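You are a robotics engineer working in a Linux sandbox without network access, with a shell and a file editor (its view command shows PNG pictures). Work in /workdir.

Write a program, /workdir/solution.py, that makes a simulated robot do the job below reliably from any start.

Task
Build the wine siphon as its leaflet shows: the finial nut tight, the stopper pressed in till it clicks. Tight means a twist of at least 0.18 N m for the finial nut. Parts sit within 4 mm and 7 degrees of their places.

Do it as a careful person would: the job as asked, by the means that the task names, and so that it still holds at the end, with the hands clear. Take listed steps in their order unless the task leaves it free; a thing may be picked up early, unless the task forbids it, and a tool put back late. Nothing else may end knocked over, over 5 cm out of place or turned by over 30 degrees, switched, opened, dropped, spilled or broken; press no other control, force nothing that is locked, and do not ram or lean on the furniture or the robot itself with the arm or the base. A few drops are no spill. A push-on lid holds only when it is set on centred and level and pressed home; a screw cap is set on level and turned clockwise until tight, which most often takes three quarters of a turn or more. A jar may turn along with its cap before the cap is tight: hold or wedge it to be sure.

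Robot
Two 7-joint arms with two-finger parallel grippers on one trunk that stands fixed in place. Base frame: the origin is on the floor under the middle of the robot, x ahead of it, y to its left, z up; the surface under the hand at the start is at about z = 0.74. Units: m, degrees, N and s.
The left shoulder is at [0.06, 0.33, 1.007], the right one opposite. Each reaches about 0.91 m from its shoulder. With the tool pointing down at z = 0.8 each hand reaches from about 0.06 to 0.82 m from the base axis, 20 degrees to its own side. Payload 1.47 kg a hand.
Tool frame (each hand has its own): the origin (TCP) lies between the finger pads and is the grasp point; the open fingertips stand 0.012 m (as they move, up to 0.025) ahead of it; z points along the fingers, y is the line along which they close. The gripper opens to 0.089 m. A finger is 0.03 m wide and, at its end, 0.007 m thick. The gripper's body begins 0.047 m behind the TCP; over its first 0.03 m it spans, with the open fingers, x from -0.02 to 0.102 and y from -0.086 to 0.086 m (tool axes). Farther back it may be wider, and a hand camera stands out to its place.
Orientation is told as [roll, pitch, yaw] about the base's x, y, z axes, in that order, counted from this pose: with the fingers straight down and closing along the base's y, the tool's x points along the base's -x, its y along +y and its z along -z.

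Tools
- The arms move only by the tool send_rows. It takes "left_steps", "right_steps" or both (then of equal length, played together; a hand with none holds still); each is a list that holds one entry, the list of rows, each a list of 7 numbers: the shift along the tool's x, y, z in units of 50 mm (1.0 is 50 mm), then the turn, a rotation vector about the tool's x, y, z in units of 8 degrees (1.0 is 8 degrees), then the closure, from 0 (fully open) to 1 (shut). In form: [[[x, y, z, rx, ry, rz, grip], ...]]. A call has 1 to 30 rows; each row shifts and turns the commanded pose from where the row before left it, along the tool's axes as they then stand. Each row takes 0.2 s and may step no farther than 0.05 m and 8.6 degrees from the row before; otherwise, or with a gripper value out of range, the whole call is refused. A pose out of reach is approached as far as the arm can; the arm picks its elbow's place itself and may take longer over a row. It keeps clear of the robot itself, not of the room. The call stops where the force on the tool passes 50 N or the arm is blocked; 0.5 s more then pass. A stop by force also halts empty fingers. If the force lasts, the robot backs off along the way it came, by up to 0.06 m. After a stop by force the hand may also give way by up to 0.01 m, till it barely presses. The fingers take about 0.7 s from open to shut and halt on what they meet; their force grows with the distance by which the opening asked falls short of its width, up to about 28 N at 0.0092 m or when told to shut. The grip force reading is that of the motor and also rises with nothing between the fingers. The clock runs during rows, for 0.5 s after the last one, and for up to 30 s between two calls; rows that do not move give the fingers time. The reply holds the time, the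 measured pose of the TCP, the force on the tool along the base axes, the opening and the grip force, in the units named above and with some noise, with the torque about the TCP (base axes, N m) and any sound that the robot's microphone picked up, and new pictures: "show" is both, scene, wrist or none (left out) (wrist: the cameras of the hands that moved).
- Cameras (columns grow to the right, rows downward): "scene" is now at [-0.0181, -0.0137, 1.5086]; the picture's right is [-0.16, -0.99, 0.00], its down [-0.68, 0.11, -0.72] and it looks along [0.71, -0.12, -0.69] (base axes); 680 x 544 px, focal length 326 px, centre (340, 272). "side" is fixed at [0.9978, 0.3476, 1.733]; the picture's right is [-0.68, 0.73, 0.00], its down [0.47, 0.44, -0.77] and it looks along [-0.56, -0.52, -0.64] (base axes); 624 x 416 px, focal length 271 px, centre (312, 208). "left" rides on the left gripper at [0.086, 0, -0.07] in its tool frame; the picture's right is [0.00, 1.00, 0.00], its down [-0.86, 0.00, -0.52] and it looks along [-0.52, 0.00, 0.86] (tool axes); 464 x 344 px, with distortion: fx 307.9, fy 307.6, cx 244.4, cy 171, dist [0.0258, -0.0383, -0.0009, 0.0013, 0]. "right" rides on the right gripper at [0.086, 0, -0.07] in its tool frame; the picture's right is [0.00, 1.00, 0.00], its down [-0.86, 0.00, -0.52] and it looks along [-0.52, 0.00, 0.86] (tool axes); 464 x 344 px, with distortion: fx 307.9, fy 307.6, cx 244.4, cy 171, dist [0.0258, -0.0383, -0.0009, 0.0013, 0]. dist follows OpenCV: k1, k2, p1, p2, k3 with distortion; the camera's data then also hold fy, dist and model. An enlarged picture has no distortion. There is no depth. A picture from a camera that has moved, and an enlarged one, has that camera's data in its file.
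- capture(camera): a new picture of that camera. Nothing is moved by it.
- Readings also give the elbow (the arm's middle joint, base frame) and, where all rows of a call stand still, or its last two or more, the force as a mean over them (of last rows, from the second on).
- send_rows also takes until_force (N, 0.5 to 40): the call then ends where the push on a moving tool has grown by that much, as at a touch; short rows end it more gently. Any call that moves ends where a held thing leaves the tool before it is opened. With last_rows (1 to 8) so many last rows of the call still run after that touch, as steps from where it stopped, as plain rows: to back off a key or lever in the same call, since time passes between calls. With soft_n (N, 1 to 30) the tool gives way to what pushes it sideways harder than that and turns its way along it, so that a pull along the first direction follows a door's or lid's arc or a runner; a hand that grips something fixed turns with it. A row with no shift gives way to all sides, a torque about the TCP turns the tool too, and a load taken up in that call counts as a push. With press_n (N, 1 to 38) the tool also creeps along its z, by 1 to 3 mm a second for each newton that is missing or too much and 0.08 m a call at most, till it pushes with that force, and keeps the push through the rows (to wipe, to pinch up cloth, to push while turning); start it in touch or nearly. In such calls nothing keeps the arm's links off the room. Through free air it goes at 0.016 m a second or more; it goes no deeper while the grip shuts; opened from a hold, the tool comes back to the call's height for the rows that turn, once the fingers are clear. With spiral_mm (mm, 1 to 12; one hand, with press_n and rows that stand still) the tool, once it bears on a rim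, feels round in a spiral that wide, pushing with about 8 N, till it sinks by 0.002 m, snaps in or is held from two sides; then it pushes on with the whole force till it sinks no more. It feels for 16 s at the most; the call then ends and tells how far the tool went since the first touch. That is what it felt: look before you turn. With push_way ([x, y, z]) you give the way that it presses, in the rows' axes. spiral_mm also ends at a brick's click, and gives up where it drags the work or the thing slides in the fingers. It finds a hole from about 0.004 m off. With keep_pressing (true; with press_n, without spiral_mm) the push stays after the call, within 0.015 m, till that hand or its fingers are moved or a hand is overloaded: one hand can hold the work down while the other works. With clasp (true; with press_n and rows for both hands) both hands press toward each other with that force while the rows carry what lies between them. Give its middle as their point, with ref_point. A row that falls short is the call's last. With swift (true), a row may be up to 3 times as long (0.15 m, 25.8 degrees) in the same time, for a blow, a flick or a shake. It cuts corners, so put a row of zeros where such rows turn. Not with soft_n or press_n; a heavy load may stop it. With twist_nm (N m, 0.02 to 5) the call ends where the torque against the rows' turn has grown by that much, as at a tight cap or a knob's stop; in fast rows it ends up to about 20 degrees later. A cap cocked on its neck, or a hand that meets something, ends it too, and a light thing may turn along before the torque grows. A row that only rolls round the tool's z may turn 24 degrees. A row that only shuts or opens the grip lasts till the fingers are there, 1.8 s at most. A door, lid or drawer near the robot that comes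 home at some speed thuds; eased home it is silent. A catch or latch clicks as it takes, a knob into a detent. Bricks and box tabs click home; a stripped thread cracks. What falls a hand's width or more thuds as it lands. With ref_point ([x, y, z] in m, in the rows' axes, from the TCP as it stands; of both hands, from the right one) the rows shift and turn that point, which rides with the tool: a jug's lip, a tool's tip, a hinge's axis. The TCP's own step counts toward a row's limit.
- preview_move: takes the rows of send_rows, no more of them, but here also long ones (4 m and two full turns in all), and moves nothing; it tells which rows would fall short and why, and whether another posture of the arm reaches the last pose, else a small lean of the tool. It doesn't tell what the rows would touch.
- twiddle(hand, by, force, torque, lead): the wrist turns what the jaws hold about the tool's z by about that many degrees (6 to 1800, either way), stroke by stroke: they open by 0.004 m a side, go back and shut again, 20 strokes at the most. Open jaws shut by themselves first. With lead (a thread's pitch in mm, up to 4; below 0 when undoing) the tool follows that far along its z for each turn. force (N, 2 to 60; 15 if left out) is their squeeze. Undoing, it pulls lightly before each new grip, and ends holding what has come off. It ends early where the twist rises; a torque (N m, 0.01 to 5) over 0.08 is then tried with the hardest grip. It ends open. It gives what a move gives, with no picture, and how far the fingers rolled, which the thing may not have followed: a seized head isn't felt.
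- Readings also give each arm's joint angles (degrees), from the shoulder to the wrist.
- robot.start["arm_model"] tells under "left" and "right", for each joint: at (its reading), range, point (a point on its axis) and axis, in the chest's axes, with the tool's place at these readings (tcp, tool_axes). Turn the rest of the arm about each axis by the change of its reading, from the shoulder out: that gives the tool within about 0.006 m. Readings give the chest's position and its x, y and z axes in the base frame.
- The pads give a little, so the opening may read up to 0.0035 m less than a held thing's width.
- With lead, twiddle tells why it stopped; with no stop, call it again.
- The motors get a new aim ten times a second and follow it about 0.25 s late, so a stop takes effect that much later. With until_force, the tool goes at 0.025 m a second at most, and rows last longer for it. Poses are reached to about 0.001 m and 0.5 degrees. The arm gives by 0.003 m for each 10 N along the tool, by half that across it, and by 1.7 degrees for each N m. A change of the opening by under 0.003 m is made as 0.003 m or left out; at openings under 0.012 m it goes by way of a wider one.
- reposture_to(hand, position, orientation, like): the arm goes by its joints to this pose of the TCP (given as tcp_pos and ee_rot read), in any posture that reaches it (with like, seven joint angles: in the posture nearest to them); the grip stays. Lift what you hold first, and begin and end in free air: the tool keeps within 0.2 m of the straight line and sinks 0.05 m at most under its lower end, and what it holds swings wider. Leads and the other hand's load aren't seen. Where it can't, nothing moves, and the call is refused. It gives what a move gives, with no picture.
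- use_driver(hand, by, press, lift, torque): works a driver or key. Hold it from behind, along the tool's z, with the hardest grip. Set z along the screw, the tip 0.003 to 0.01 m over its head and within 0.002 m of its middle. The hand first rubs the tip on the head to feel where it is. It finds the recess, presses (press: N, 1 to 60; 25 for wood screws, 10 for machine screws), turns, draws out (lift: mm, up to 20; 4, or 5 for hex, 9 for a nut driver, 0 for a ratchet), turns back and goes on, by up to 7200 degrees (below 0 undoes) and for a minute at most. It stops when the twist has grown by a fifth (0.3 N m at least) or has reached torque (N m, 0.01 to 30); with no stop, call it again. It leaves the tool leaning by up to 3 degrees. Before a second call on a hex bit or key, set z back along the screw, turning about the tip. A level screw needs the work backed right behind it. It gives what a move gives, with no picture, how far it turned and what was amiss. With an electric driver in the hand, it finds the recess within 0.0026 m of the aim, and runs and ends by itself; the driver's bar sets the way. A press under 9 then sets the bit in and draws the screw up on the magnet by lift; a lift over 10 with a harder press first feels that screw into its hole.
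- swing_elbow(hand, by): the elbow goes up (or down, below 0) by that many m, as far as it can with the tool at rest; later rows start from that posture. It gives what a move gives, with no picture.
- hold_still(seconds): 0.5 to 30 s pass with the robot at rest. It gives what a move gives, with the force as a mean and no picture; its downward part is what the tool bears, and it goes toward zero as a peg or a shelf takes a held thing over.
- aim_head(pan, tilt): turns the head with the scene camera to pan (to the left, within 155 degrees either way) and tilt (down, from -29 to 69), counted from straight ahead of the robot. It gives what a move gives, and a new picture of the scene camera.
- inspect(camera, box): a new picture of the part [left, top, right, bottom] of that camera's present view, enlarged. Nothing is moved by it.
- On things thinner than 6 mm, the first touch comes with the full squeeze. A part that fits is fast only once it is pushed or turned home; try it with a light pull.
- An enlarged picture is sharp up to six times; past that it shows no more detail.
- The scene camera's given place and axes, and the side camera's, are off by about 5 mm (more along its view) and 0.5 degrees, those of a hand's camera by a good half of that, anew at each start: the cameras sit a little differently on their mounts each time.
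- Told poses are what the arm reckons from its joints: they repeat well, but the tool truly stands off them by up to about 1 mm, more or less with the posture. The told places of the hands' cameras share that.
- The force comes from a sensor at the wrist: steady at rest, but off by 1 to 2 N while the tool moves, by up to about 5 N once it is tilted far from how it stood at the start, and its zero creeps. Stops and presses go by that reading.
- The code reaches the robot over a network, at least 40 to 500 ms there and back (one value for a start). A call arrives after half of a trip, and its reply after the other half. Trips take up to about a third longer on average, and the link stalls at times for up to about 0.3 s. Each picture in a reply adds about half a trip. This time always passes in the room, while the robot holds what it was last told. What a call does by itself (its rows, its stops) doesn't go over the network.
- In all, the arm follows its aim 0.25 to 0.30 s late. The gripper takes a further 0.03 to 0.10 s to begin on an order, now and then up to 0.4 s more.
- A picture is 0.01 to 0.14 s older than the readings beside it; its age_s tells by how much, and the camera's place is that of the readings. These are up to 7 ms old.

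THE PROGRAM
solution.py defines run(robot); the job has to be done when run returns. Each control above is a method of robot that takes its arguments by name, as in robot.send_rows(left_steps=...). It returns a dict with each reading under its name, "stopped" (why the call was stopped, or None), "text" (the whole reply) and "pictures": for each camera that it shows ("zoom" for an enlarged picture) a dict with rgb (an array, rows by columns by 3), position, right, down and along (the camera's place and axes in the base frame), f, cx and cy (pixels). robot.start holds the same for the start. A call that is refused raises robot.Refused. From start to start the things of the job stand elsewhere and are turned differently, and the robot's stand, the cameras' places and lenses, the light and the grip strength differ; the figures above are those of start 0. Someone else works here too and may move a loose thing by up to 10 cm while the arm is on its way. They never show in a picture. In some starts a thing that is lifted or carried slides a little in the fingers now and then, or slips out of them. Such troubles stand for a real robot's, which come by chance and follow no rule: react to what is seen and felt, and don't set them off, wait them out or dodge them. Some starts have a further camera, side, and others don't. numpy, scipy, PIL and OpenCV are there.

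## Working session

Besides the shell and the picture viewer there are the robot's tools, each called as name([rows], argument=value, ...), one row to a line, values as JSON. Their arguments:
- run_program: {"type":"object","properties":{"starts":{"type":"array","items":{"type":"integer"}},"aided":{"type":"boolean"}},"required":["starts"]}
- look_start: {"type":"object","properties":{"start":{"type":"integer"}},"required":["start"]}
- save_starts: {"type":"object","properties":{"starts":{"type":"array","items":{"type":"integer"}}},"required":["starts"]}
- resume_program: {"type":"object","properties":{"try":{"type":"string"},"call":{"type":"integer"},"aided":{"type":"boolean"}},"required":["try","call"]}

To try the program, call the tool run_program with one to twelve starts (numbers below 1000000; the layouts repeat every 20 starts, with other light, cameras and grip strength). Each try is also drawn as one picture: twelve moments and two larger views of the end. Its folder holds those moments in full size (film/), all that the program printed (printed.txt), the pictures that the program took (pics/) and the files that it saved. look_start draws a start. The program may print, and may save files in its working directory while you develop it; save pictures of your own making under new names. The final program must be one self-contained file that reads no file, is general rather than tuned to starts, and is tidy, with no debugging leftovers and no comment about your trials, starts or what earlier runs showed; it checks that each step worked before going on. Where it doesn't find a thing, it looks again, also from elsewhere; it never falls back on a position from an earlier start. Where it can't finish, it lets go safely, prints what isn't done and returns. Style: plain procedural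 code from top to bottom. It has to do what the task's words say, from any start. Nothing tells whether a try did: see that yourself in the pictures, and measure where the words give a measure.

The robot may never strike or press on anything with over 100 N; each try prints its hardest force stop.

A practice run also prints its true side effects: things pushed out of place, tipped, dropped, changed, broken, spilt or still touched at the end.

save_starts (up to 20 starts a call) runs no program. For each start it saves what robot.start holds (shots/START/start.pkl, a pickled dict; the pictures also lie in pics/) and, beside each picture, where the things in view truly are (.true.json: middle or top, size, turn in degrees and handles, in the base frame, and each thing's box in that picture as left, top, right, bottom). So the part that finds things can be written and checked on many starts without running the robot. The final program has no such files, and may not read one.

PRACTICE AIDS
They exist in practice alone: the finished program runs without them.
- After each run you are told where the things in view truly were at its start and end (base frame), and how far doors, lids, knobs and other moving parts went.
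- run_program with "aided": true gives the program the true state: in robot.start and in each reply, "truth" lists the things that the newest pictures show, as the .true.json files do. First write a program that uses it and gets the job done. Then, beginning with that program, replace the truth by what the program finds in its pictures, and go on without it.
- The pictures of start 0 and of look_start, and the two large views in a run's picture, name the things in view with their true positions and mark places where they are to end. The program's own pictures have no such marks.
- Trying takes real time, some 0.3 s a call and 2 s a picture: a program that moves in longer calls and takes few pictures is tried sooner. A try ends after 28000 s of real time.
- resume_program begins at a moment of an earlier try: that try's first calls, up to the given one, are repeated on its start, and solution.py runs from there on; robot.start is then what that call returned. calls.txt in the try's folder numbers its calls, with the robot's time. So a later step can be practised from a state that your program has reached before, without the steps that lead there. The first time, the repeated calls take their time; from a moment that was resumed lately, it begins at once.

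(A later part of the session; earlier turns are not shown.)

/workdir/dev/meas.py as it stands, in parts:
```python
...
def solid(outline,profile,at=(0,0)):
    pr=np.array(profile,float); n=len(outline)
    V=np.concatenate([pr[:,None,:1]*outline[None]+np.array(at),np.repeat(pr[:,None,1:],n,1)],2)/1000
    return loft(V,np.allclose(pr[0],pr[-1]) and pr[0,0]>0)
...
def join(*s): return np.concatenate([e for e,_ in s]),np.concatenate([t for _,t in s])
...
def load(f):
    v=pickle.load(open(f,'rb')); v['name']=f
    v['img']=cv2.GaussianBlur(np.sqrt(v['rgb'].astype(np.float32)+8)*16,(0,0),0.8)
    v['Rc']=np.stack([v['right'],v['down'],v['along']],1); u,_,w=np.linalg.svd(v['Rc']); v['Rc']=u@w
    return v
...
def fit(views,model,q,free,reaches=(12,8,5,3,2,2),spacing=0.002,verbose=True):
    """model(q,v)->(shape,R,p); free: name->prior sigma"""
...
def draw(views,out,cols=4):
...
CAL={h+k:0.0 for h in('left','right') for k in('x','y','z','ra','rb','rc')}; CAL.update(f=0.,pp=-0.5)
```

run_program(starts=[21,22,23,24,25,26,27,28,29,30], aided=true)

```text
start 21: the program ran to its end; ended at 42 s after 20 calls; force stops 0; side effects: none; picture: runs/013_start21/film.png
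truly, at the start (base frame, m): copper drip dish middle [0.387, 0.002, 0.747], turned 103.0 degrees; stoneware tasting cup middle [0.384, 0.266, 0.764], turned -7.0 degrees; square iron post middle [0.555, 0.157, 0.813], turned -88.0 degrees; ring arm middle [0.578, -0.22, 0.746], turned -100.0 degrees; iron vine leaf middle [0.422, -0.166, 0.746], turned -92.0 degrees; cork ring middle [0.436, -0.497, 0.749], turned 156.0 degrees; siphon flask middle [0.55, 0.332, 0.823], turned 92.0 degrees; ice tube middle [0.552, 0.252, 0.786], turned 92.0 degrees; finial nut middle [0.629, -0.352, 0.753], turned 172.0 degrees; tube stopper middle [0.554, 0.205, 0.757], turned 92.0 degrees; parts holder middle [0.553, 0.249, 0.768], turned -88.0 degrees; tap leaflet middle [0.711, 0.23, 0.873], turned 90.0 degrees; siphon foot middle [0.53, 0.01, 0.768], turned -90.0 degrees; siphon leaflet middle [0.781, -0.24, 0.873], turned -88.0 degrees
truly, at the end (base frame, m): copper drip dish middle [0.387, 0.002, 0.747], turned 103.0 degrees; stoneware tasting cup middle [0.384, 0.266, 0.764], turned -7.0 degrees; square iron post middle [0.555, 0.157, 0.813], turned -88.0 degrees; ring arm middle [0.578, -0.22, 0.746], turned -100.0 degrees; iron vine leaf middle [0.422, -0.166, 0.746], turned -92.0 degrees; cork ring middle [0.436, -0.497, 0.749], turned 156.0 degrees; siphon flask middle [0.55, 0.332, 0.823], turned 92.0 degrees; ice tube middle [0.552, 0.252, 0.786], turned 92.0 degrees; finial nut middle [0.629, -0.352, 0.753], turned 172.0 degrees; tube stopper middle [0.554, 0.205, 0.757], turned 92.0 degrees; basket pin middle [0.585, -0.52, 0.769], turned 90.0 degrees; parts holder middle [0.553, 0.249, 0.768], turned -88.0 degrees; basket pin middle [0.585, -0.57, 0.769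], turned 90.0 degrees; pin block middle [0.585, -0.545, 0.751], turned 90.0 degrees
left [  36.2  -51.1  -34.5  133.3  -26.    91.9 -119.8] [0.0003 0.0002 0.0002 0.1346 0.1   ]
right [  45.1  -56.2  -37.9  132.6  -31.    96.  -113.5] [ 0.0005 -0.0001  0.0001 -0.0349 -0.1   ]
left [0.33, 0.33, 1.02] 20 [  47.3  -52.2  -32.6  141.9  -24.9   85.9 -132.1] [-0.0005  0.      0.0003 -0.0005  0.3   ]
left [0.33, 0.1, 1.02] 0 [  69.1  -26.3  -23.8  131.   -10.7   73.7 -129.5] [-0.0003  0.0012  0.      0.1002  0.1   ]
left [0.5, 0.1, 1.06] 0 [  63.     4.4  -36.9   97.4    2.6   79.2 -154.4] [-0.0004  0.0003 -0.0002  0.1    -0.    ]
left [0.5, 0.33, 1.06] 20 [  53.7  -12.3  -48.5  110.    -9.2   78.2 -152.5] [ 0.000e+00 -5.000e-04  1.000e-04  2.003e-01 -1.000e-01]
right [0.33, -0.33, 1.02] -20 [  57.1  -57.8  -37.3  141.3  -30.9   90.2 -125.2] [-0.0001  0.0005  0.0001  0.      0.    ]
right [0.33, -0.1, 1.02] 0 [  82.5  -30.   -34.4  130.9  -16.9   75.2 -123.7] [ 0.     -0.0003  0.0004  0.1     0.1   ]
right [0.5, -0.1, 1.06] 0 [  79.     5.6  -54.2   97.6    4.7   79.2 -156. ] [ 0.0001  0.0002 -0.0002  0.0002  0.1   ]
right [0.5, -0.33, 1.06] -20 [  70.4  -18.7  -60.9  109.7  -16.4   79.9 -146.4] [ 4.000e-04  6.000e-04 -1.000e-04 -1.002e-01 -1.000e-01]

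start 22: the program ran to its end; ended at 41 s after 20 calls; force stops 0; side effects: none; picture: runs/013_start22/film.png
truly, at the start (base frame, m): copper drip dish middle [0.354, 0.126, 0.747], turned 99.0 degrees; stoneware tasting cup middle [0.424, 0.245, 0.764], turned 48.0 degrees; square iron post middle [0.51, 0.129, 0.813], turned -95.0 degrees; ring arm middle [0.403, -0.231, 0.746], turned 96.0 degrees; iron vine leaf middle [0.389, -0.059, 0.746], turned 163.0 degrees; cork ring middle [0.454, -0.498, 0.749], turned 151.0 degrees; siphon flask middle [0.524, 0.303, 0.823], turned 85.0 degrees; ice tube middle [0.517, 0.223, 0.786], turned 85.0 degrees; finial nut middle [0.508, -0.378, 0.753], turned -90.0 degrees; tube stopper middle [0.514, 0.176, 0.757], turned 85.0 degrees; parts holder middle [0.517, 0.221, 0.768], turned -95.0 degrees; tap leaflet middle [0.711, 0.13, 0.873], turned 90.0 degrees; siphon foot middle [0.53, -0.09, 0.768], turned -90.0 degrees; scrap dish middle [0.89, 0.28, 0.751], turned 90.0 degrees
truly, at the end (base frame, m): copper drip dish middle [0.354, 0.126, 0.747], turned 99.0 degrees; stoneware tasting cup middle [0.424, 0.245, 0.764], turned 48.0 degrees; square iron post middle [0.51, 0.129, 0.813], turned -95.0 degrees; ring arm middle [0.403, -0.231, 0.746], turned 96.0 degrees; iron vine leaf middle [0.389, -0.059, 0.746], turned 163.0 degrees; cork ring middle [0.454, -0.498, 0.749], turned 151.0 degrees; siphon flask middle [0.524, 0.303, 0.823], turned 85.0 degrees; ice tube middle [0.517, 0.223, 0.786], turned 85.0 degrees; finial nut middle [0.508, -0.378, 0.753], turned -90.0 degrees; tube stopper middle [0.514, 0.176, 0.757], turned 85.0 degrees; parts holder middle [0.517, 0.221, 0.768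], turned -95.0 degrees; basket pin middle [0.585, -0.62, 0.769], turned 90.0 degrees; siphon leaflet middle [0.707, -0.348, 0.873], turned -88.0 degrees
left [  52.4  -60.9  -40.1  131.9  -34.8   99.9 -108.5] [0.0003 0.0004 0.0007 0.2349 0.1   ]
right [  30.8  -48.6  -31.8  133.7  -23.2   90.2 -123. ] [ 0.0012  0.0002 -0.0004  0.1652  0.1   ]
left [0.33, 0.33, 1.02] 20 [  64.1  -62.4  -40.1  140.7  -34.7   94.  -120. ] [-1.000e-04  5.000e-04  4.000e-04 -1.002e-01  1.000e-01]
left [0.33, 0.1, 1.02] 0 [  92.2  -33.8  -41.4  130.4  -21.9   77.2 -119. ] [-3.e-04  5.e-04 -1.e-04 -7.e-04  2.e-01]
left [0.5, 0.1, 1.06] 0 [  97.5   11.4  -76.5   97.6   11.1   79.8 -160.8] [ 0.0001  0.0001 -0.0004 -0.0002 -0.1   ]
left [0.5, 0.33, 1.06] 20 [  80.2  -24.8  -66.4  108.8  -22.7   82.5 -141.1] [-1.e-04  3.e-04  6.e-04  2.e-01  2.e-01]
right [0.33, -0.33, 1.02] -20 [  42.8  -50.4  -29.9  142.3  -22.4   84.6 -134.7] [ 8.000e-04  2.000e-04 -4.000e-04  3.003e-01  2.000e-01]
right [0.33, -0.1, 1.02] 0 [  62.5  -25.3  -18.5  131.3   -8.2   73.2 -131.7] [ 0.0002 -0.0003  0.0004  0.0998  0.1   ]
right [0.5, -0.1, 1.06] 0 [  56.3    4.   -29.9   97.6    2.    79.1 -153.8] [-0.0004  0.0003  0.0007  0.1998  0.1   ]
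right [0.5, -0.33, 1.06] -20 [  46.9  -10.8  -42.7  110.    -7.5   78.2 -153.7] [0.0004 0.0004 0.0002 0.     0.    ]

start 23: the program ran to its end; ended at 45 s after 20 calls; force stops 0; side effects: none; picture: runs/013_start23/film.png
truly, at the start (base frame, m): copper drip dish middle [0.381, 0.071, 0.747], turned 30.0 degrees; stoneware tasting cup middle [0.402, -0.162, 0.764], turned 94.0 degrees; square iron post middle [0.519, 0.073, 0.813], turned -84.0 degrees; ring arm middle [0.548, -0.387, 0.746], turned -73.0 degrees; iron vine leaf middle [0.543, -0.555, 0.746], turned 26.0 degrees; cork ring middle [0.407, -0.534, 0.749], turned -161.0 degrees; siphon flask middle [0.501, 0.247, 0.823], turned 96.0 degrees; ice tube middle [0.509, 0.167, 0.786], turned 96.0 degrees; finial nut middle [0.421, -0.268, 0.753], turned -107.0 degrees; tube stopper middle [0.514, 0.12, 0.757], turned 96.0 degrees; siphon foot middle [0.53, -0.14, 0.768], turned -90.0 degrees; parts holder middle [0.509, 0.165, 0.768], turned -84.0 degrees; siphon leaflet middle [0.74, -0.391, 0.873], turned -90.0 degrees; tap leaflet middle [0.711, 0.08, 0.873], turned 90.0 degrees
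truly, at the end (base frame, m): copper drip dish middle [0.381, 0.071, 0.747], turned 30.0 degrees; stoneware tasting cup middle [0.402, -0.162, 0.764], turned 94.0 degrees; square iron post middle [0.519, 0.073, 0.813], turned -84.0 degrees; ring arm middle [0.548, -0.387, 0.746], turned -73.0 degrees; iron vine leaf middle [0.543, -0.555, 0.746], turned 26.0 degrees; cork ring middle [0.407, -0.534, 0.749], turned -161.0 degrees; siphon flask middle [0.501, 0.247, 0.823], turned 96.0 degrees; ice tube middle [0.509, 0.167, 0.786], turned 96.0 degrees; finial nut middle [0.421, -0.268, 0.753], turned -107.0 degrees; tube stopper middle [0.514, 0.12, 0.757], turned 96.0 degrees; parts holder middle [0.509, 0.165, 0.768], turned -84.0 degrees
left [  31.8  -48.9  -32.6  133.6  -23.6   90.2 -122.7] [-5.00e-04 -1.00e-04  6.00e-04  3.39e-02  2.00e-01]
right [  54.   -62.2  -40.5  131.7  -35.7  100.9 -107.1] [0.0004 0.0001 0.0001 0.0654 0.1   ]
left [0.33, 0.33, 1.02] 20 [  42.8  -50.3  -29.8  142.4  -22.7   84.3 -134.8] [-0.0003 -0.0005  0.0004 -0.1     0.    ]
left [0.33, 0.1, 1.02] 0 [  62.6  -25.3  -18.5  131.3   -8.3   73.2 -131.9] [-0.0003  0.0001  0.      0.      0.    ]
left [0.5, 0.1, 1.06] 0 [  56.4    4.   -29.9   97.6    1.8   79.  -153.9] [-0.0007 -0.0001  0.0005 -0.0003 -0.1   ]
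left [0.5, 0.33, 1.06] 20 [  47.2  -10.8  -43.   110.    -7.5   78.1 -153.6] [-0.0001 -0.0002  0.0004 -0.1     0.    ]
right [0.33, -0.33, 1.02] -20 [  66.   -63.9  -40.6  140.4  -36.    95.4 -118.6] [-0.0001  0.0005 -0.0001  0.     -0.1   ]
right [0.33, -0.1, 1.02] 0 [  94.5  -35.   -42.8  130.3  -23.5   78.  -117.3] [-0.0003  0.     -0.0005  0.2     0.    ]
right [0.5, -0.1, 1.06] 0 [ 136.6  -13.3 -101.1   97.3  -13.2   80.4 -142.3] [-5.e-04  4.e-04 -1.e-04  2.e-01  0.e+00]
right [0.5, -0.33, 1.06] -20 [  81.3  -26.1  -66.6  108.8  -24.2   83.  -139.9] [-0.0002  0.0002  0.     -0.2    -0.    ]

start 24: the program ran to its end; ended at 36 s after 20 calls; force stops 0; side effects: none; picture: runs/013_start24/film.png
truly, at the start (base frame, m): copper drip dish middle [0.415, 0.24, 0.747], turned -102.0 degrees; stoneware tasting cup middle [0.458, 0.054, 0.764], turned -5.0 degrees; square iron post middle [0.54, 0.121, 0.813], turned -90.0 degrees; ring arm middle [0.59, -0.491, 0.746], turned -57.0 degrees; iron vine leaf middle [0.365, -0.385, 0.746], turned 93.0 degrees; cork ring middle [0.496, -0.28, 0.749], turned -49.0 degrees; siphon flask middle [0.541, 0.296, 0.823], turned 90.0 degrees; ice tube middle [0.54, 0.216, 0.786], turned 90.0 degrees; finial nut middle [0.488, -0.411, 0.753], turned -80.0 degrees; tube stopper middle [0.54, 0.169, 0.757], turned 90.0 degrees; parts holder middle [0.54, 0.213, 0.768], turned -90.0 degrees; tap leaflet middle [0.711, 0.13, 0.873], turned 90.0 degrees; siphon foot middle [0.53, -0.09, 0.768], turned -90.0 degrees
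truly, at the end (base frame, m): copper drip dish middle [0.415, 0.24, 0.747], turned -102.0 degrees; stoneware tasting cup middle [0.458, 0.054, 0.764], turned -5.0 degrees; square iron post middle [0.54, 0.121, 0.813], turned -90.0 degrees; ring arm middle [0.59, -0.491, 0.746], turned -57.0 degrees; iron vine leaf middle [0.365, -0.385, 0.746], turned 93.0 degrees; cork ring middle [0.496, -0.28, 0.749], turned -49.0 degrees; siphon flask middle [0.541, 0.296, 0.823], turned 90.0 degrees; ice tube middle [0.54, 0.216, 0.786], turned 90.0 degrees; finial nut middle [0.488, -0.411, 0.753], turned -80.0 degrees; tube stopper middle [0.54, 0.169, 0.757], turned 90.0 degrees; parts holder middle [0.54, 0.213, 0.768], turned -90.0 degrees; basket pin middle [0.585, -0.62, 0.769], turned 90.0 degrees
left [  47.8  -57.4  -39.   132.1  -32.1   97.3 -111.8] [-2.00e-04  6.00e-04  1.00e-04  3.53e-02  2.00e-01]
right [  46.4  -56.7  -38.4  132.3  -31.5   96.7 -113. ] [ 6.000e-04  0.000e+00 -2.000e-04 -2.349e-01  1.000e-01]
left [0.33, 0.33, 1.02] 20 [  59.8  -59.3  -38.4  141.1  -32.4   91.5 -123.1] [-0.0005  0.0004  0.0006 -0.0002 -0.1   ]
left [0.33, 0.1, 1.02] 0 [  86.1  -31.2  -37.1  130.7  -18.6   75.9 -121.9] [-2.000e-04  5.000e-04  1.000e-04 -1.003e-01  2.000e-01]
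left [0.5, 0.1, 1.06] 0 [  85.9    6.5  -61.7   97.8    5.8   79.  -156.8] [ 0.      0.0004  0.0002  0.     -0.2   ]
left [0.5, 0.33, 1.06] 20 [  73.6  -20.2  -63.   109.4  -18.    80.5 -144.8] [ 0.0002 -0.0002  0.0002 -0.1002  0.1   ]
right [0.33, -0.33, 1.02] -20 [  57.3  -57.8  -37.2  141.3  -31.    90.4 -125. ] [ 0.0002  0.0003  0.0001 -0.1     0.    ]
right [0.33, -0.1, 1.02] 0 [  83.   -30.3  -34.7  131.   -17.2   75.2 -123.3] [-0.0001 -0.0002 -0.0001  0.1    -0.    ]
right [0.5, -0.1, 1.06] 0 [  79.7    5.6  -54.8   97.8    4.8   79.  -155.8] [ 0.     -0.0005  0.0004  0.1    -0.    ]
right [0.5, -0.33, 1.06] -20 [  71.2  -19.   -61.5  109.6  -16.9   80.  -145.9] [ 0.0001  0.0006  0.0003  0.     -0.1   ]

start 25: the program ran to its end; ended at 40 s after 20 calls; force stops 0; side effects: none; picture: runs/013_start25/film.png
truly, at the start (base frame, m): copper drip dish middle [0.537, 0.154, 0.747], turned -25.0 degrees; stoneware tasting cup middle [0.534, 0.268, 0.764], turned 179.0 degrees; square iron post middle [0.698, 0.052, 0.813], turned -89.0 degrees; ring arm middle [0.615, -0.289, 0.746], turned -84.0 degrees; iron vine leaf middle [0.571, 0.061, 0.746], turned 166.0 degrees; cork ring middle [0.582, -0.523, 0.749], turned 50.0 degrees; siphon flask middle [0.695, 0.227, 0.823], turned 91.0 degrees; ice tube middle [0.696, 0.147, 0.786], turned 91.0 degrees; finial nut middle [0.548, -0.398, 0.753], turned -71.0 degrees; tube stopper middle [0.697, 0.1, 0.757], turned 91.0 degrees; siphon foot middle [0.68, -0.09, 0.768], turned -90.0 degrees; parts holder middle [0.696, 0.144, 0.768], turned -89.0 degrees
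truly, at the end (base frame, m): copper drip dish middle [0.537, 0.154, 0.747], turned -25.0 degrees; stoneware tasting cup middle [0.534, 0.268, 0.764], turned 179.0 degrees; square iron post middle [0.698, 0.052, 0.813], turned -89.0 degrees; ring arm middle [0.615, -0.289, 0.746], turned -84.0 degrees; iron vine leaf middle [0.571, 0.061, 0.746], turned 166.0 degrees; cork ring middle [0.582, -0.523, 0.749], turned 50.0 degrees; siphon flask middle [0.695, 0.227, 0.823], turned 91.0 degrees; ice tube middle [0.696, 0.147, 0.786], turned 91.0 degrees; finial nut middle [0.548, -0.398, 0.753], turned -71.0 degrees; tube stopper middle [0.697, 0.1, 0.757], turned 91.0 degrees
left [  15.2  -42.8  -22.8  134.4  -15.4   86.1 -132.7] [-3.000e-04  3.000e-04 -1.000e-04  2.349e-01 -1.000e-01]
right [  45.   -56.2  -37.7  132.7  -31.    95.9 -113.7] [ 8.000e-04 -1.000e-04 -3.000e-04 -2.349e-01 -3.000e-01]
left [0.33, 0.33, 1.02] 20 [  26.6  -45.   -19.3  143.1  -13.7   80.4 -144.9] [-0.0006 -0.0003 -0.0001 -0.1     0.    ]
left [0.33, 0.1, 1.02] 0 [  44.5  -23.9   -3.3  131.5   -1.7   72.5 -138. ] [-0.0005  0.0003  0.0002 -0.0007 -0.2   ]
left [0.5, 0.1, 1.06] 0 [  38.8    3.3  -11.5   97.8    0.4   78.9 -152.8] [-1.e-04 -3.e-04 -4.e-04 -7.e-04 -2.e-01]
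left [0.5, 0.33, 1.06] 20 [  25.    -8.2  -23.   109.8   -3.5   78.  -157.4] [-2.000e-04  0.000e+00 -2.000e-04  3.003e-01  1.000e-01]
right [0.33, -0.33, 1.02] -20 [  56.2  -56.9  -36.7  141.3  -30.1   89.9 -126. ] [ 1.000e-04 -4.000e-04 -6.000e-04 -2.003e-01  1.000e-01]
right [0.33, -0.1, 1.02] 0 [  81.3  -29.4  -33.4  130.8  -16.4   75.3 -124. ] [-3.e-04  1.e-04  2.e-04  2.e-01  0.e+00]
right [0.5, -0.1, 1.06] 0 [  77.3    5.3  -52.2   97.7    4.2   79.  -155.4] [ 1.000e-04 -5.000e-04  0.000e+00  1.002e-01 -1.000e-01]
right [0.5, -0.33, 1.06] -20 [  68.8  -17.5  -60.   109.6  -15.3   79.7 -147.3] [ 0.      0.0006 -0.0001 -0.1    -0.    ]

start 26: the program ran to its end; ended at 40 s after 20 calls; force stops 0; side effects: none; picture: runs/013_start26/film.png
truly, at the start (base frame, m): copper drip dish middle [0.564, -0.093, 0.747], turned 139.0 degrees; stoneware tasting cup middle [0.546, 0.088, 0.764], turned -152.0 degrees; square iron post middle [0.665, 0.106, 0.813], turned -98.0 degrees; ring arm middle [0.71, -0.474, 0.746], turned -24.0 degrees; iron vine leaf middle [0.587, -0.281, 0.746], turned 91.0 degrees; cork ring middle [0.741, -0.278, 0.749], turned -59.0 degrees; siphon flask middle [0.688, 0.279, 0.823], turned 82.0 degrees; ice tube middle [0.678, 0.2, 0.786], turned 82.0 degrees; finial nut middle [0.645, -0.379, 0.753], turned 23.0 degrees; tube stopper middle [0.672, 0.154, 0.757], turned 82.0 degrees; siphon foot middle [0.68, -0.09, 0.768], turned -90.0 degrees
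truly, at the end (base frame, m): copper drip dish middle [0.564, -0.093, 0.747], turned 139.0 degrees; stoneware tasting cup middle [0.546, 0.088, 0.764], turned -152.0 degrees; square iron post middle [0.665, 0.106, 0.813], turned -98.0 degrees; ring arm middle [0.71, -0.474, 0.746], turned -24.0 degrees; iron vine leaf middle [0.587, -0.281, 0.746], turned 91.0 degrees; cork ring middle [0.741, -0.278, 0.749], turned -59.0 degrees; siphon flask middle [0.688, 0.279, 0.823], turned 82.0 degrees; ice tube middle [0.678, 0.2, 0.786], turned 82.0 degrees; finial nut middle [0.645, -0.379, 0.753], turned 23.0 degrees; tube stopper middle [0.672, 0.154, 0.757], turned 82.0 degrees
left [-79.7 -54.7  37.2 132.8  29.8  94.7 175.1] [-0.0007  0.0004  0.0003  0.1351 -0.1   ]
right [  53.8  -62.1  -40.4  131.8  -35.8  100.8 -107.4] [ 0.0003  0.0005  0.     -0.1353 -0.1   ]
left [0.33, 0.33, 1.02] 20 [-69.2 -66.3  41.6 140.   37.7  97.5 156.4] [-0.0004  0.0003  0.0001 -0.1    -0.    ]
left [0.33, 0.1, 1.02] 0 [-54.3 -73.2  53.4 125.6  53.5 107.1 169. ] [-3.000e-04  3.000e-04 -1.000e-04 -2.002e-01 -1.000e-01]
left [0.5, 0.1, 1.06] 0 [-87.  -56.7  71.4  93.1  54.5 103.7 170.1] [-5.000e-04  0.000e+00 -1.000e-04 -2.002e-01 -1.000e-01]
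left [0.5, 0.33, 1.06] 20 [-100.7  -52.6   65.4  105.7   47.    99.1  161.6] [-5.e-04 -1.e-04 -5.e-04 -3.e-04  2.e-01]
right [0.33, -0.33, 1.02] -20 [  65.7  -63.4  -40.6  140.3  -35.6   95.2 -118.9] [0.e+00 2.e-04 1.e-04 1.e-01 2.e-01]
right [0.33, -0.1, 1.02] 0 [  95.1  -35.4  -43.2  130.5  -24.1   78.  -117.2] [-0.0005  0.0004  0.0003 -0.0997 -0.2   ]
right [0.5, -0.1, 1.06] 0 [ 136.4  -12.2 -101.5   97.7  -12.3   79.9 -143.3] [ 0.0002  0.0002 -0.0002 -0.1    -0.2   ]
right [0.5, -0.33, 1.06] -20 [ 117.1   14.4 -124.2  109.5   12.1   79.1 -170.4] [-0.0005  0.0008  0.     -0.1     0.2   ]

start 27: the program ran to its end; ended at 36 s after 20 calls; force stops 0; side effects: none; picture: runs/013_start27/film.png
truly, at the start (base frame, m): copper drip dish middle [0.364, 0.183, 0.747], turned 178.0 degrees; stoneware tasting cup middle [0.373, 0.431, 0.764], turned -46.0 degrees; square iron post middle [0.488, 0.257, 0.813], turned -85.0 degrees; ring arm middle [0.478, -0.161, 0.746], turned -114.0 degrees; iron vine leaf middle [0.368, -0.336, 0.746], turned 34.0 degrees; cork ring middle [0.336, -0.033, 0.749], turned -18.0 degrees; siphon flask middle [0.472, 0.431, 0.823], turned 95.0 degrees; ice tube middle [0.479, 0.351, 0.786], turned 95.0 degrees; finial nut middle [0.369, -0.219, 0.753], turned 63.0 degrees; tube stopper middle [0.484, 0.304, 0.757], turned 95.0 degrees; parts holder middle [0.479, 0.349, 0.768], turned -85.0 degrees; tap leaflet middle [0.661, 0.28, 0.873], turned 90.0 degrees; siphon leaflet middle [0.681, -0.188, 0.873], turned -89.0 degrees; siphon foot middle [0.48, 0.06, 0.768], turned -90.0 degrees; basket pin middle [0.535, -0.47, 0.769], turned 90.0 degrees
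truly, at the end (base frame, m): copper drip dish middle [0.364, 0.183, 0.747], turned 178.0 degrees; stoneware tasting cup middle [0.373, 0.431, 0.764], turned -46.0 degrees; square iron post middle [0.488, 0.257, 0.813], turned -85.0 degrees; ring arm middle [0.478, -0.161, 0.746], turned -114.0 degrees; iron vine leaf middle [0.368, -0.336, 0.746], turned 34.0 degrees; cork ring middle [0.336, -0.033, 0.749], turned -18.0 degrees; siphon flask middle [0.472, 0.431, 0.823], turned 95.0 degrees; ice tube middle [0.479, 0.351, 0.786], turned 95.0 degrees; finial nut middle [0.369, -0.219, 0.753], turned 63.0 degrees; tube stopper middle [0.484, 0.304, 0.757], turned 95.0 degrees; parts holder middle [0.479, 0.349, 0.768], turned -85.0 degrees; basket pin middle [0.535, -0.47, 0.769], turned 90.0 degrees; basket pin middle [0.535, -0.52, 0.769], turned 90.0 degrees; pin block middle [0.535, -0.495, 0.751], turned 90.0 degrees; spindle wing nut middle [0.535, -0.62, 0.752], turned 90.0 degrees; tap leaflet middle [0.661, 0.28, 0.873], turned 90.0 degrees
left [  40.7  -53.1  -36.4  132.8  -28.3   93.9 -116.7] [ 0.0003  0.0003 -0.0002 -0.0647  0.2   ]
right [  17.4  -43.5  -24.4  134.3  -16.3   86.6 -131.5] [ 2.000e-04  4.000e-04 -1.000e-04 -1.346e-01  1.000e-01]
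left [0.33, 0.33, 1.02] 20 [  51.6  -54.7  -34.7  141.8  -27.6   87.6 -129. ] [ 0.      0.0002  0.0003  0.     -0.    ]
left [0.33, 0.1, 1.02] 0 [  74.3  -27.4  -28.   130.9  -13.    74.4 -127.3] [-0.0004  0.0003 -0.0002 -0.1993  0.2   ]
left [0.5, 0.1, 1.06] 0 [  70.6    4.7  -45.    97.7    3.4   79.1 -154.8] [ 0.     -0.0005  0.     -0.2     0.    ]
left [0.5, 0.33, 1.06] 20 [  61.   -14.3  -54.3  109.8  -11.8   78.8 -150.1] [ 0.0001  0.     -0.0003  0.0002 -0.1   ]
right [0.33, -0.33, 1.02] -20 [  28.7  -45.5  -20.7  143.   -14.8   81.  -143.5] [ 0.0005 -0.0004  0.      0.1997  0.2   ]
right [0.33, -0.1, 1.02] 0 [  46.8  -24.1   -5.5  131.5   -2.1   72.5 -137.4] [ 3.000e-04 -2.000e-04  2.000e-04  2.007e-01  2.000e-01]
right [0.5, -0.1, 1.06] 0 [  40.9    3.4  -14.    97.7    1.1   79.  -153.1] [0.     0.0006 0.0003 0.2007 0.2   ]
right [0.5, -0.33, 1.06] -20 [  27.1   -8.6  -25.1  110.1   -3.6   77.7 -156.9] [ 0.0003  0.0005  0.0001  0.1    -0.    ]

start 28: the program ran to its end; ended at 45 s after 20 calls; force stops 0; side effects: none; picture: runs/013_start28/film.png
truly, at the start (base frame, m): copper drip dish middle [0.475, 0.184, 0.747], turned 78.0 degrees; stoneware tasting cup middle [0.461, 0.001, 0.764], turned -71.0 degrees; square iron post middle [0.596, 0.074, 0.813], turned -93.0 degrees; ring arm middle [0.549, -0.323, 0.746], turned -70.0 degrees; iron vine leaf middle [0.452, -0.559, 0.746], turned 106.0 degrees; cork ring middle [0.428, -0.43, 0.749], turned -114.0 degrees; siphon flask middle [0.605, 0.249, 0.823], turned 87.0 degrees; ice tube middle [0.601, 0.169, 0.786], turned 87.0 degrees; finial nut middle [0.427, -0.293, 0.753], turned -79.0 degrees; tube stopper middle [0.599, 0.122, 0.757], turned 87.0 degrees; siphon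 foot middle [0.58, -0.09, 0.768], turned -90.0 degrees
truly, at the end (base frame, m): copper drip dish middle [0.475, 0.184, 0.747], turned 78.0 degrees; stoneware tasting cup middle [0.461, 0.001, 0.764], turned -71.0 degrees; square iron post middle [0.596, 0.074, 0.813], turned -93.0 degrees; ring arm middle [0.549, -0.323, 0.746], turned -70.0 degrees; iron vine leaf middle [0.452, -0.559, 0.746], turned 106.0 degrees; cork ring middle [0.428, -0.43, 0.749], turned -114.0 degrees; siphon flask middle [0.605, 0.249, 0.823], turned 87.0 degrees; ice tube middle [0.601, 0.169, 0.786], turned 87.0 degrees; finial nut middle [0.427, -0.293, 0.753], turned -79.0 degrees; tube stopper middle [0.599, 0.122, 0.757], turned 87.0 degrees
left [-79.3 -54.5  37.1 132.9  29.5  94.4 175.3] [-0.0005 -0.0004  0.0004  0.1349 -0.2   ]
right [  46.   -56.8  -38.3  132.5  -31.4   96.4 -113. ] [ 0.0006  0.      0.0001 -0.0349  0.    ]
left [0.33, 0.33, 1.02] 20 [-69.1 -66.2  41.4 140.1  37.6  97.6 156. ] [ 6.e-04  1.e-04 -2.e-04  2.e-01  0.e+00]
left [0.33, 0.1, 1.02] 0 [-54.  -73.   53.4 125.8  53.5 107.1 168.9] [ 0.0007  0.0003  0.0007 -0.0002  0.1   ]
left [0.5, 0.1, 1.06] 0 [-86.8 -56.4  71.5  93.2  54.3 103.7 170. ] [ 7.e-04  1.e-04 -3.e-04 -3.e-04  2.e-01]
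left [0.5, 0.33, 1.06] 20 [-100.1  -52.6   65.2  106.2   46.8   98.7  161.4] [4.e-04 1.e-04 1.e-04 3.e-01 0.e+00]
right [0.33, -0.33, 1.02] -20 [  57.9  -58.4  -37.7  141.3  -31.3   90.7 -124.5] [0.0006 0.0003 0.0006 0.1002 0.1   ]
right [0.33, -0.1, 1.02] 0 [  82.5  -30.1  -34.4  131.   -16.9   75.1 -123.6] [ 3.000e-04 -1.000e-04  4.000e-04  1.002e-01  1.000e-01]
right [0.5, -0.1, 1.06] 0 [  80.9    5.8  -56.2   97.7    4.8   79.  -156. ] [-0.0006  0.0002 -0.0002  0.1    -0.1   ]
right [0.5, -0.33, 1.06] -20 [  71.7  -19.   -61.8  109.5  -17.    80.2 -145.9] [-0.0001  0.0006 -0.0002 -0.0998 -0.1   ]

start 29: the program ran to its end; ended at 41 s after 20 calls; force stops 0; side effects: none; picture: runs/013_start29/film.png
truly, at the start (base frame, m): copper drip dish middle [0.521, 0.071, 0.747], turned 114.0 degrees; stoneware tasting cup middle [0.495, -0.028, 0.764], turned -160.0 degrees; square iron post middle [0.618, 0.18, 0.813], turned -68.0 degrees; ring arm middle [0.614, -0.316, 0.746], turned -82.0 degrees; iron vine leaf middle [0.493, -0.118, 0.746], turned 39.0 degrees; cork ring middle [0.496, -0.416, 0.749], turned -141.0 degrees; siphon flask middle [0.554, 0.343, 0.823], turned 112.0 degrees; ice tube middle [0.583, 0.269, 0.786], turned 112.0 degrees; finial nut middle [0.636, -0.196, 0.753], turned -15.0 degrees; tube stopper middle [0.6, 0.225, 0.757], turned 112.0 degrees; parts holder middle [0.584, 0.266, 0.768], turned -68.0 degrees; siphon foot middle [0.63, -0.04, 0.768], turned -90.0 degrees; tap leaflet middle [0.811, 0.18, 0.873], turned 90.0 degrees
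truly, at the end (base frame, m): copper drip dish middle [0.521, 0.071, 0.747], turned 114.0 degrees; stoneware tasting cup middle [0.495, -0.028, 0.764], turned -160.0 degrees; square iron post middle [0.618, 0.18, 0.813], turned -68.0 degrees; ring arm middle [0.614, -0.316, 0.746], turned -82.0 degrees; iron vine leaf middle [0.493, -0.118, 0.746], turned 39.0 degrees; cork ring middle [0.496, -0.416, 0.749], turned -141.0 degrees; siphon flask middle [0.554, 0.343, 0.823], turned 112.0 degrees; ice tube middle [0.583, 0.269, 0.786], turned 112.0 degrees; finial nut middle [0.636, -0.196, 0.753], turned -15.0 degrees; tube stopper middle [0.6, 0.225, 0.757], turned 112.0 degrees; parts holder middle [0.584, 0.266, 0.768], turned -68.0 degrees
left [  40.9  -53.7  -36.2  133.1  -28.8   93.8 -116.3] [ 2.00e-04  5.00e-04  1.00e-04 -6.51e-02 -3.00e-01]
right [  45.5  -56.4  -38.   132.5  -31.2   96.3 -113.1] [ 0.0005  0.0002 -0.0006  0.1651 -0.1   ]
left [0.33, 0.33, 1.02] 20 [  52.8  -55.1  -35.3  141.6  -28.2   88.3 -128. ] [ 0.0001 -0.0001  0.0003 -0.0998  0.1   ]
left [0.33, 0.1, 1.02] 0 [  76.2  -28.   -29.4  130.9  -13.9   74.5 -126.1] [ 3.e-04  5.e-04 -2.e-04 -3.e-01 -0.e+00]
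left [0.5, 0.1, 1.06] 0 [  71.     5.   -45.5   97.4    3.5   79.3 -155.2] [-1.e-04  7.e-04 -4.e-04  2.e-01 -0.e+00]
left [0.5, 0.33, 1.06] 20 [  62.2  -14.3  -55.2  109.5  -12.2   79.1 -149.8] [-0.0004 -0.0003 -0.0002  0.      0.    ]
right [0.33, -0.33, 1.02] -20 [  57.3  -58.2  -37.3  141.4  -31.    90.5 -124.7] [ 0.0004  0.0003 -0.0002  0.1998 -0.1   ]
right [0.33, -0.1, 1.02] 0 [  83.   -30.   -34.7  130.8  -17.3   75.4 -123.1] [-2.000e-04 -7.000e-04 -1.000e-04  3.003e-01 -1.000e-01]
right [0.5, -0.1, 1.06] 0 [  79.3    5.8  -54.4   97.5    4.6   79.1 -155.6] [-7.000e-04 -2.000e-04  2.000e-04  3.003e-01 -1.000e-01]
right [0.5, -0.33, 1.06] -20 [  70.3  -18.2  -61.   109.6  -16.1   79.8 -146.7] [-0.0001  0.0004  0.0001 -0.1    -0.    ]

start 30: the program ran to its end; ended at 36 s after 20 calls; force stops 0; side effects: none; picture: runs/013_start30/film.png
truly, at the start (base frame, m): copper drip dish middle [0.366, -0.031, 0.747], turned 85.0 degrees; stoneware tasting cup middle [0.378, 0.297, 0.764], turned 28.0 degrees; square iron post middle [0.464, 0.073, 0.813], turned -96.0 degrees; ring arm middle [0.437, -0.318, 0.746], turned 36.0 degrees; iron vine leaf middle [0.35, -0.158, 0.746], turned -102.0 degrees; cork ring middle [0.435, -0.472, 0.749], turned 77.0 degrees; siphon flask middle [0.483, 0.247, 0.823], turned 84.0 degrees; ice tube middle [0.474, 0.168, 0.786], turned 84.0 degrees; finial nut middle [0.512, -0.47, 0.753], turned -151.0 degrees; tube stopper middle [0.469, 0.121, 0.757], turned 84.0 degrees; siphon foot middle [0.48, -0.09, 0.768], turned -90.0 degrees; parts holder middle [0.474, 0.165, 0.768], turned -96.0 degrees; siphon leaflet middle [0.679, -0.341, 0.873], turned -89.0 degrees; tap leaflet middle [0.661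, 0.13, 0.873], turned 90.0 degrees
truly, at the end (base frame, m): copper drip dish middle [0.366, -0.031, 0.747], turned 85.0 degrees; stoneware tasting cup middle [0.378, 0.297, 0.764], turned 28.0 degrees; square iron post middle [0.464, 0.073, 0.813], turned -96.0 degrees; ring arm middle [0.437, -0.318, 0.746], turned 36.0 degrees; iron vine leaf middle [0.35, -0.158, 0.746], turned -102.0 degrees; cork ring middle [0.435, -0.472, 0.749], turned 77.0 degrees; siphon flask middle [0.483, 0.247, 0.823], turned 84.0 degrees; ice tube middle [0.474, 0.168, 0.786], turned 84.0 degrees; finial nut middle [0.512, -0.47, 0.753], turned -151.0 degrees; tube stopper middle [0.469, 0.121, 0.757], turned 84.0 degrees; basket pin middle [0.535, -0.62, 0.769], turned 90.0 degrees; parts holder middle [0.474, 0.165, 0.768], turned -96.0 degrees; siphon leaflet middle [0.679, -0.341, 0.873], turned -89.0 degrees; basket pin middle [0.535, -0.67, 0.769], turned 90.0 degrees; pin block middle [0.535, -0.645, 0.751], turned 90.0 degrees
left [  31.5  -48.8  -32.2  133.6  -23.5   90.4 -123.1] [6.000e-04 0.000e+00 3.000e-04 3.348e-01 1.000e-01]
right [  45.2  -56.1  -38.2  132.4  -30.8   96.  -113.7] [ 0.0006  0.0005  0.0005 -0.0344  0.3   ]
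left [0.33, 0.33, 1.02] 20 [  42.5  -50.2  -29.7  142.4  -22.3   84.3 -135. ] [ 0.000e+00  2.000e-04 -4.000e-04 -2.003e-01  1.000e-01]
left [0.33, 0.1, 1.02] 0 [  62.2  -25.2  -18.2  131.2   -8.    73.2 -131.9] [-0.0002  0.0005 -0.0001 -0.0997  0.1   ]
left [0.5, 0.1, 1.06] 0 [  56.     4.   -29.5   97.5    1.9   79.2 -153.7] [-0.0002  0.0006 -0.0003 -0.1    -0.    ]
left [0.5, 0.33, 1.06] 20 [  46.9  -11.1  -42.4  110.3   -7.9   77.8 -153.6] [ 2.000e-04 -1.000e-04  0.000e+00  1.995e-01 -3.000e-01]
right [0.33, -0.33, 1.02] -20 [  57.   -57.6  -37.2  141.2  -30.7   90.3 -125.1] [-1.e-04 -1.e-04 -3.e-04  2.e-01  1.e-01]
right [0.33, -0.1, 1.02] 0 [  81.3  -29.7  -33.5  131.   -16.3   75.1 -124.2] [0.     0.0003 0.0002 0.1002 0.1   ]
right [0.5, -0.1, 1.06] 0 [  79.2    5.8  -54.5   97.5    4.9   79.2 -156. ] [-3.000e-04  0.000e+00  1.000e-04  1.002e-01  1.000e-01]
right [0.5, -0.33, 1.06] -20 [  70.1  -18.2  -60.8  109.6  -16.1   79.8 -146.4] [-0.0001  0.0003  0.0001  0.0998 -0.1   ]
```

```bash
cd /workdir; python3 - <<'EOF'
import pickle,glob,numpy as np,cv2
out=[]
for d,h in(('runs/013_start25','left'),('runs/013_start22','right')):
    ims=[pickle.load(open(f'{d}/{h}{k}.pkl','rb')) for k in range(4)]
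    print({k:ims[0][k] for k in('f','cx','cy','gap')})
    m=np.max([i['rgb'] for i in ims],0)[200:]
    m=(255*(m/255.)**0.55).astype(np.uint8)
    out.append(cv2.resize(m,None,fx=3.5,fy=3.5,interpolation=cv2.INTER_CUBIC))
cv2.imwrite('/tmp/m.png',np.vstack(out)[...,::-1])
EOF
```

```text
{'f': 304.9, 'cx': 245.8, 'cy': 172.4, 'gap': 0.0887}
{'f': 304.9, 'cx': 245.8, 'cy': 172.4, 'gap': 0.0888}
```

View /tmp/m.png

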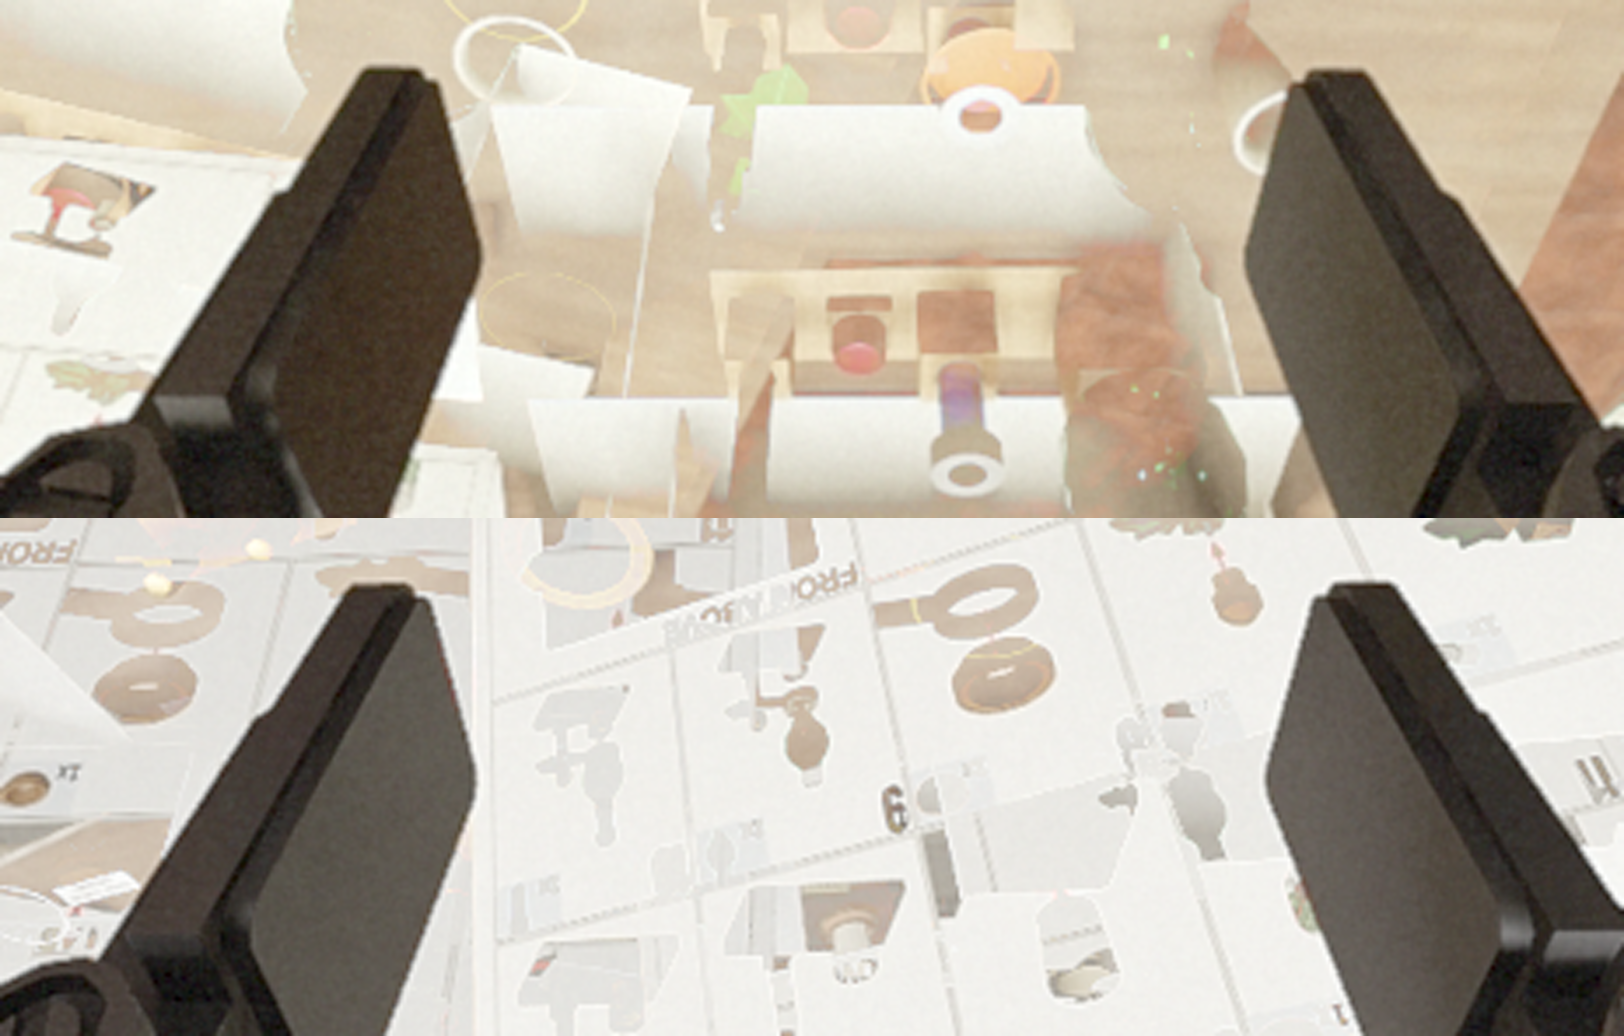

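```bash
cd /workdir; cat > dev/m_finger.py <<'EOF'
import sys; sys.path.insert(0,'/workdir/dev')
from meas import *
import functools
cal=pickle.load(open('/workdir/dev/cal004.pkl','rb'))
def placed(sh,R):
    return sh[0]@R.T, sh[1]@R.T
def slab(a,tip,c,y0,y1,back=-28):
    o=np.array([(a,back),(a,tip-c),(a-c,tip),(c-a,tip),(-a,tip-c),(-a,back)],float)
    return solid(o,[(0,-y1),(1,-y1),(1,-y0),(0,-y0)])
RX=Rot.from_euler('x',90,degrees=True).as_matrix()
@functools.lru_cache(None)
def fingers(g,a1,t1,c1,y1,a2,t2,c2,y2,a3,t3,y3):
    s=[]
    for sg in(1,-1):
        for a,t,c,lo,hi in((a1,t1,c1,g,g+y1),(a2,t2,c2,g+y1,g+y2),(a3,t3,1,g+y2,g+y3)):
            s.append(placed(slab(a,t,c,*sorted((sg*lo,sg*hi))),RX))
    return join(*s)
G=dict(g=44.4,a1=15,t1=11.7,c1=1.2,y1=2,a2=16,t2=12.7,c2=1.5,y2=7,a3=8,t3=2.7,y3=13)
def model(q,v):
    return fingers(*[q[k] for k in G]),v['T'][1],v['T'][0]
def toolof(v):
    a=math.radians(31.19); M=np.array([[0,1,0],[-math.cos(a),0,-math.sin(a)],[-math.sin(a),0,math.cos(a)]]).T
    R=v['Rc']@M.T; return v['position']-R@np.array([0.086,0,-0.07]),R
D='/workdir/runs/004_start2/'
views=[load(D+f+'.pkl') for f in('holder_0','holder_1','holder_2','Lfoot0','Lfoot3','foot0','foot3')]
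for v in views: v['T']=toolof(v); print(np.round((v['T'][0]-v['tool'][0])*1000,2),np.degrees(Rot.from_matrix(v['T'][1].T@v['tool'][1]).as_rotvec()).round(2))
q={**G,**CAL}
for h in('left','right'): q.update({k:cal[h][k] for k in CAL if k.startswith(h)})
q=fit(views,model,q,dict(g=0.5,a1=0.5,t1=1,c1=0.5,y1=0.5,a2=0.5,t2=1,c2=0.5,y2=1,a3=2,t3=2,y3=2),reaches=(6,4,3,2,2),spacing=0.001)
allv=views[:4]
res=[]
for d in sorted(glob.glob('/workdir/runs/01[23]_*')):
    for h in('left','right'):
        vs=[load(f'{d}/{h}{k}.pkl') for k in range(4)]
        for v in vs: v['T']=toolof(v)
        free={h+k:2.5 for k in 'xyz'}; free.update({h+k:0.3 for k in('ra','rb','rc')})
        q2=fit(vs,model,{**q,**CAL},free,reaches=(12,8,5,3,2),spacing=0.002,verbose=False)
        res.append([q2[k] for k in free]); 
        if len(allv)<8: allv.append(vs[2])
res=np.array(res); np.set_printoptions(suppress=True,precision=2); print(res); print(res.mean(0),res.std(0))
draw(allv,'/tmp/a.png')
EOF
python3 dev/m_finger.py
```

```text
[-0.55 -0.01 -0.32] [ 0.09 -0.19  0.09]
[-0.47  0.29 -0.56] [ 0.09 -0.2  -0.01]
[-0.47 -0.2  -0.7 ] [ 0.07 -0.18 -0.07]
[-0.88  0.4  -0.61] [ 0.07 -0.19  0.02]
[ 0.02  0.13 -0.47] [-0.06  0.1  -0.06]
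[-0.93 -0.29 -0.78] [ 0.01 -0.16  0.01]
[-0.13  0.24 -0.88] [-0.06 -0.17  0.03]
g=44.33(0.05) a1=14.89(0.08) t1=10.23(0.11) c1=1.60(0.20) y1=2.56(0.06) a2=15.01(0.12) t2=11.66(0.36) c2=1.90(0.35) y2=7.73(0.09) a3=7.49(1.31) t3=1.45(1.19) y3=13.84(0.98)
median res 0.6318532835896655
[[ 0.52 -0.52  5.96  0.18 -0.17  0.05]
 [-1.68  0.96 -4.38  0.22  0.05 -0.35]
 [ 1.37 -0.43  0.05  0.13 -0.17 -0.2 ]
 [-2.45  1.94 -1.44  0.21  0.13 -0.15]
 [ 0.49  2.14  0.98 -0.02  0.25  0.5 ]
 [-1.14  3.86 -0.72  0.26  0.01  0.07]
 [-0.89 -1.62  2.05  0.18  0.07 -0.08]
 [ 1.34 -0.04 -2.48  0.12  0.01 -0.19]
 [ 1.2  -0.04 -3.49  0.3   0.02 -0.02]
 [ 1.69  1.73 -2.82  0.11 -0.15 -0.15]
 [-0.25  1.8  -3.46  0.07  0.21  0.44]
 [ 1.19  1.75 -0.75  0.45 -0.08 -0.28]
 [-1.15 -0.14  0.42  0.09 -0.09  0.16]
 [ 1.69  2.61 -1.43 -0.09 -0.03  0.  ]
 [ 0.18  3.42  3.16  0.39 -0.08 -0.01]
 [-0.25 -1.72  0.17  0.33 -0.43 -0.76]
 [ 0.53  0.12 -0.19  0.18 -0.03 -0.17]
 [-0.46  0.74  0.2   0.22  0.09 -0.2 ]
 [ 0.49  1.45  1.94 -0.06 -0.32 -0.66]
 [ 0.36  1.73 -0.8   0.16  0.2   0.  ]
 [-2.83  1.19 -2.02  0.23 -0.03  0.05]
 [ 0.58  0.07 -4.8  -0.05 -0.05 -0.08]]
[ 0.02  0.95 -0.63  0.16 -0.03 -0.09] [1.25 1.43 2.49 0.14 0.16 0.28]
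```

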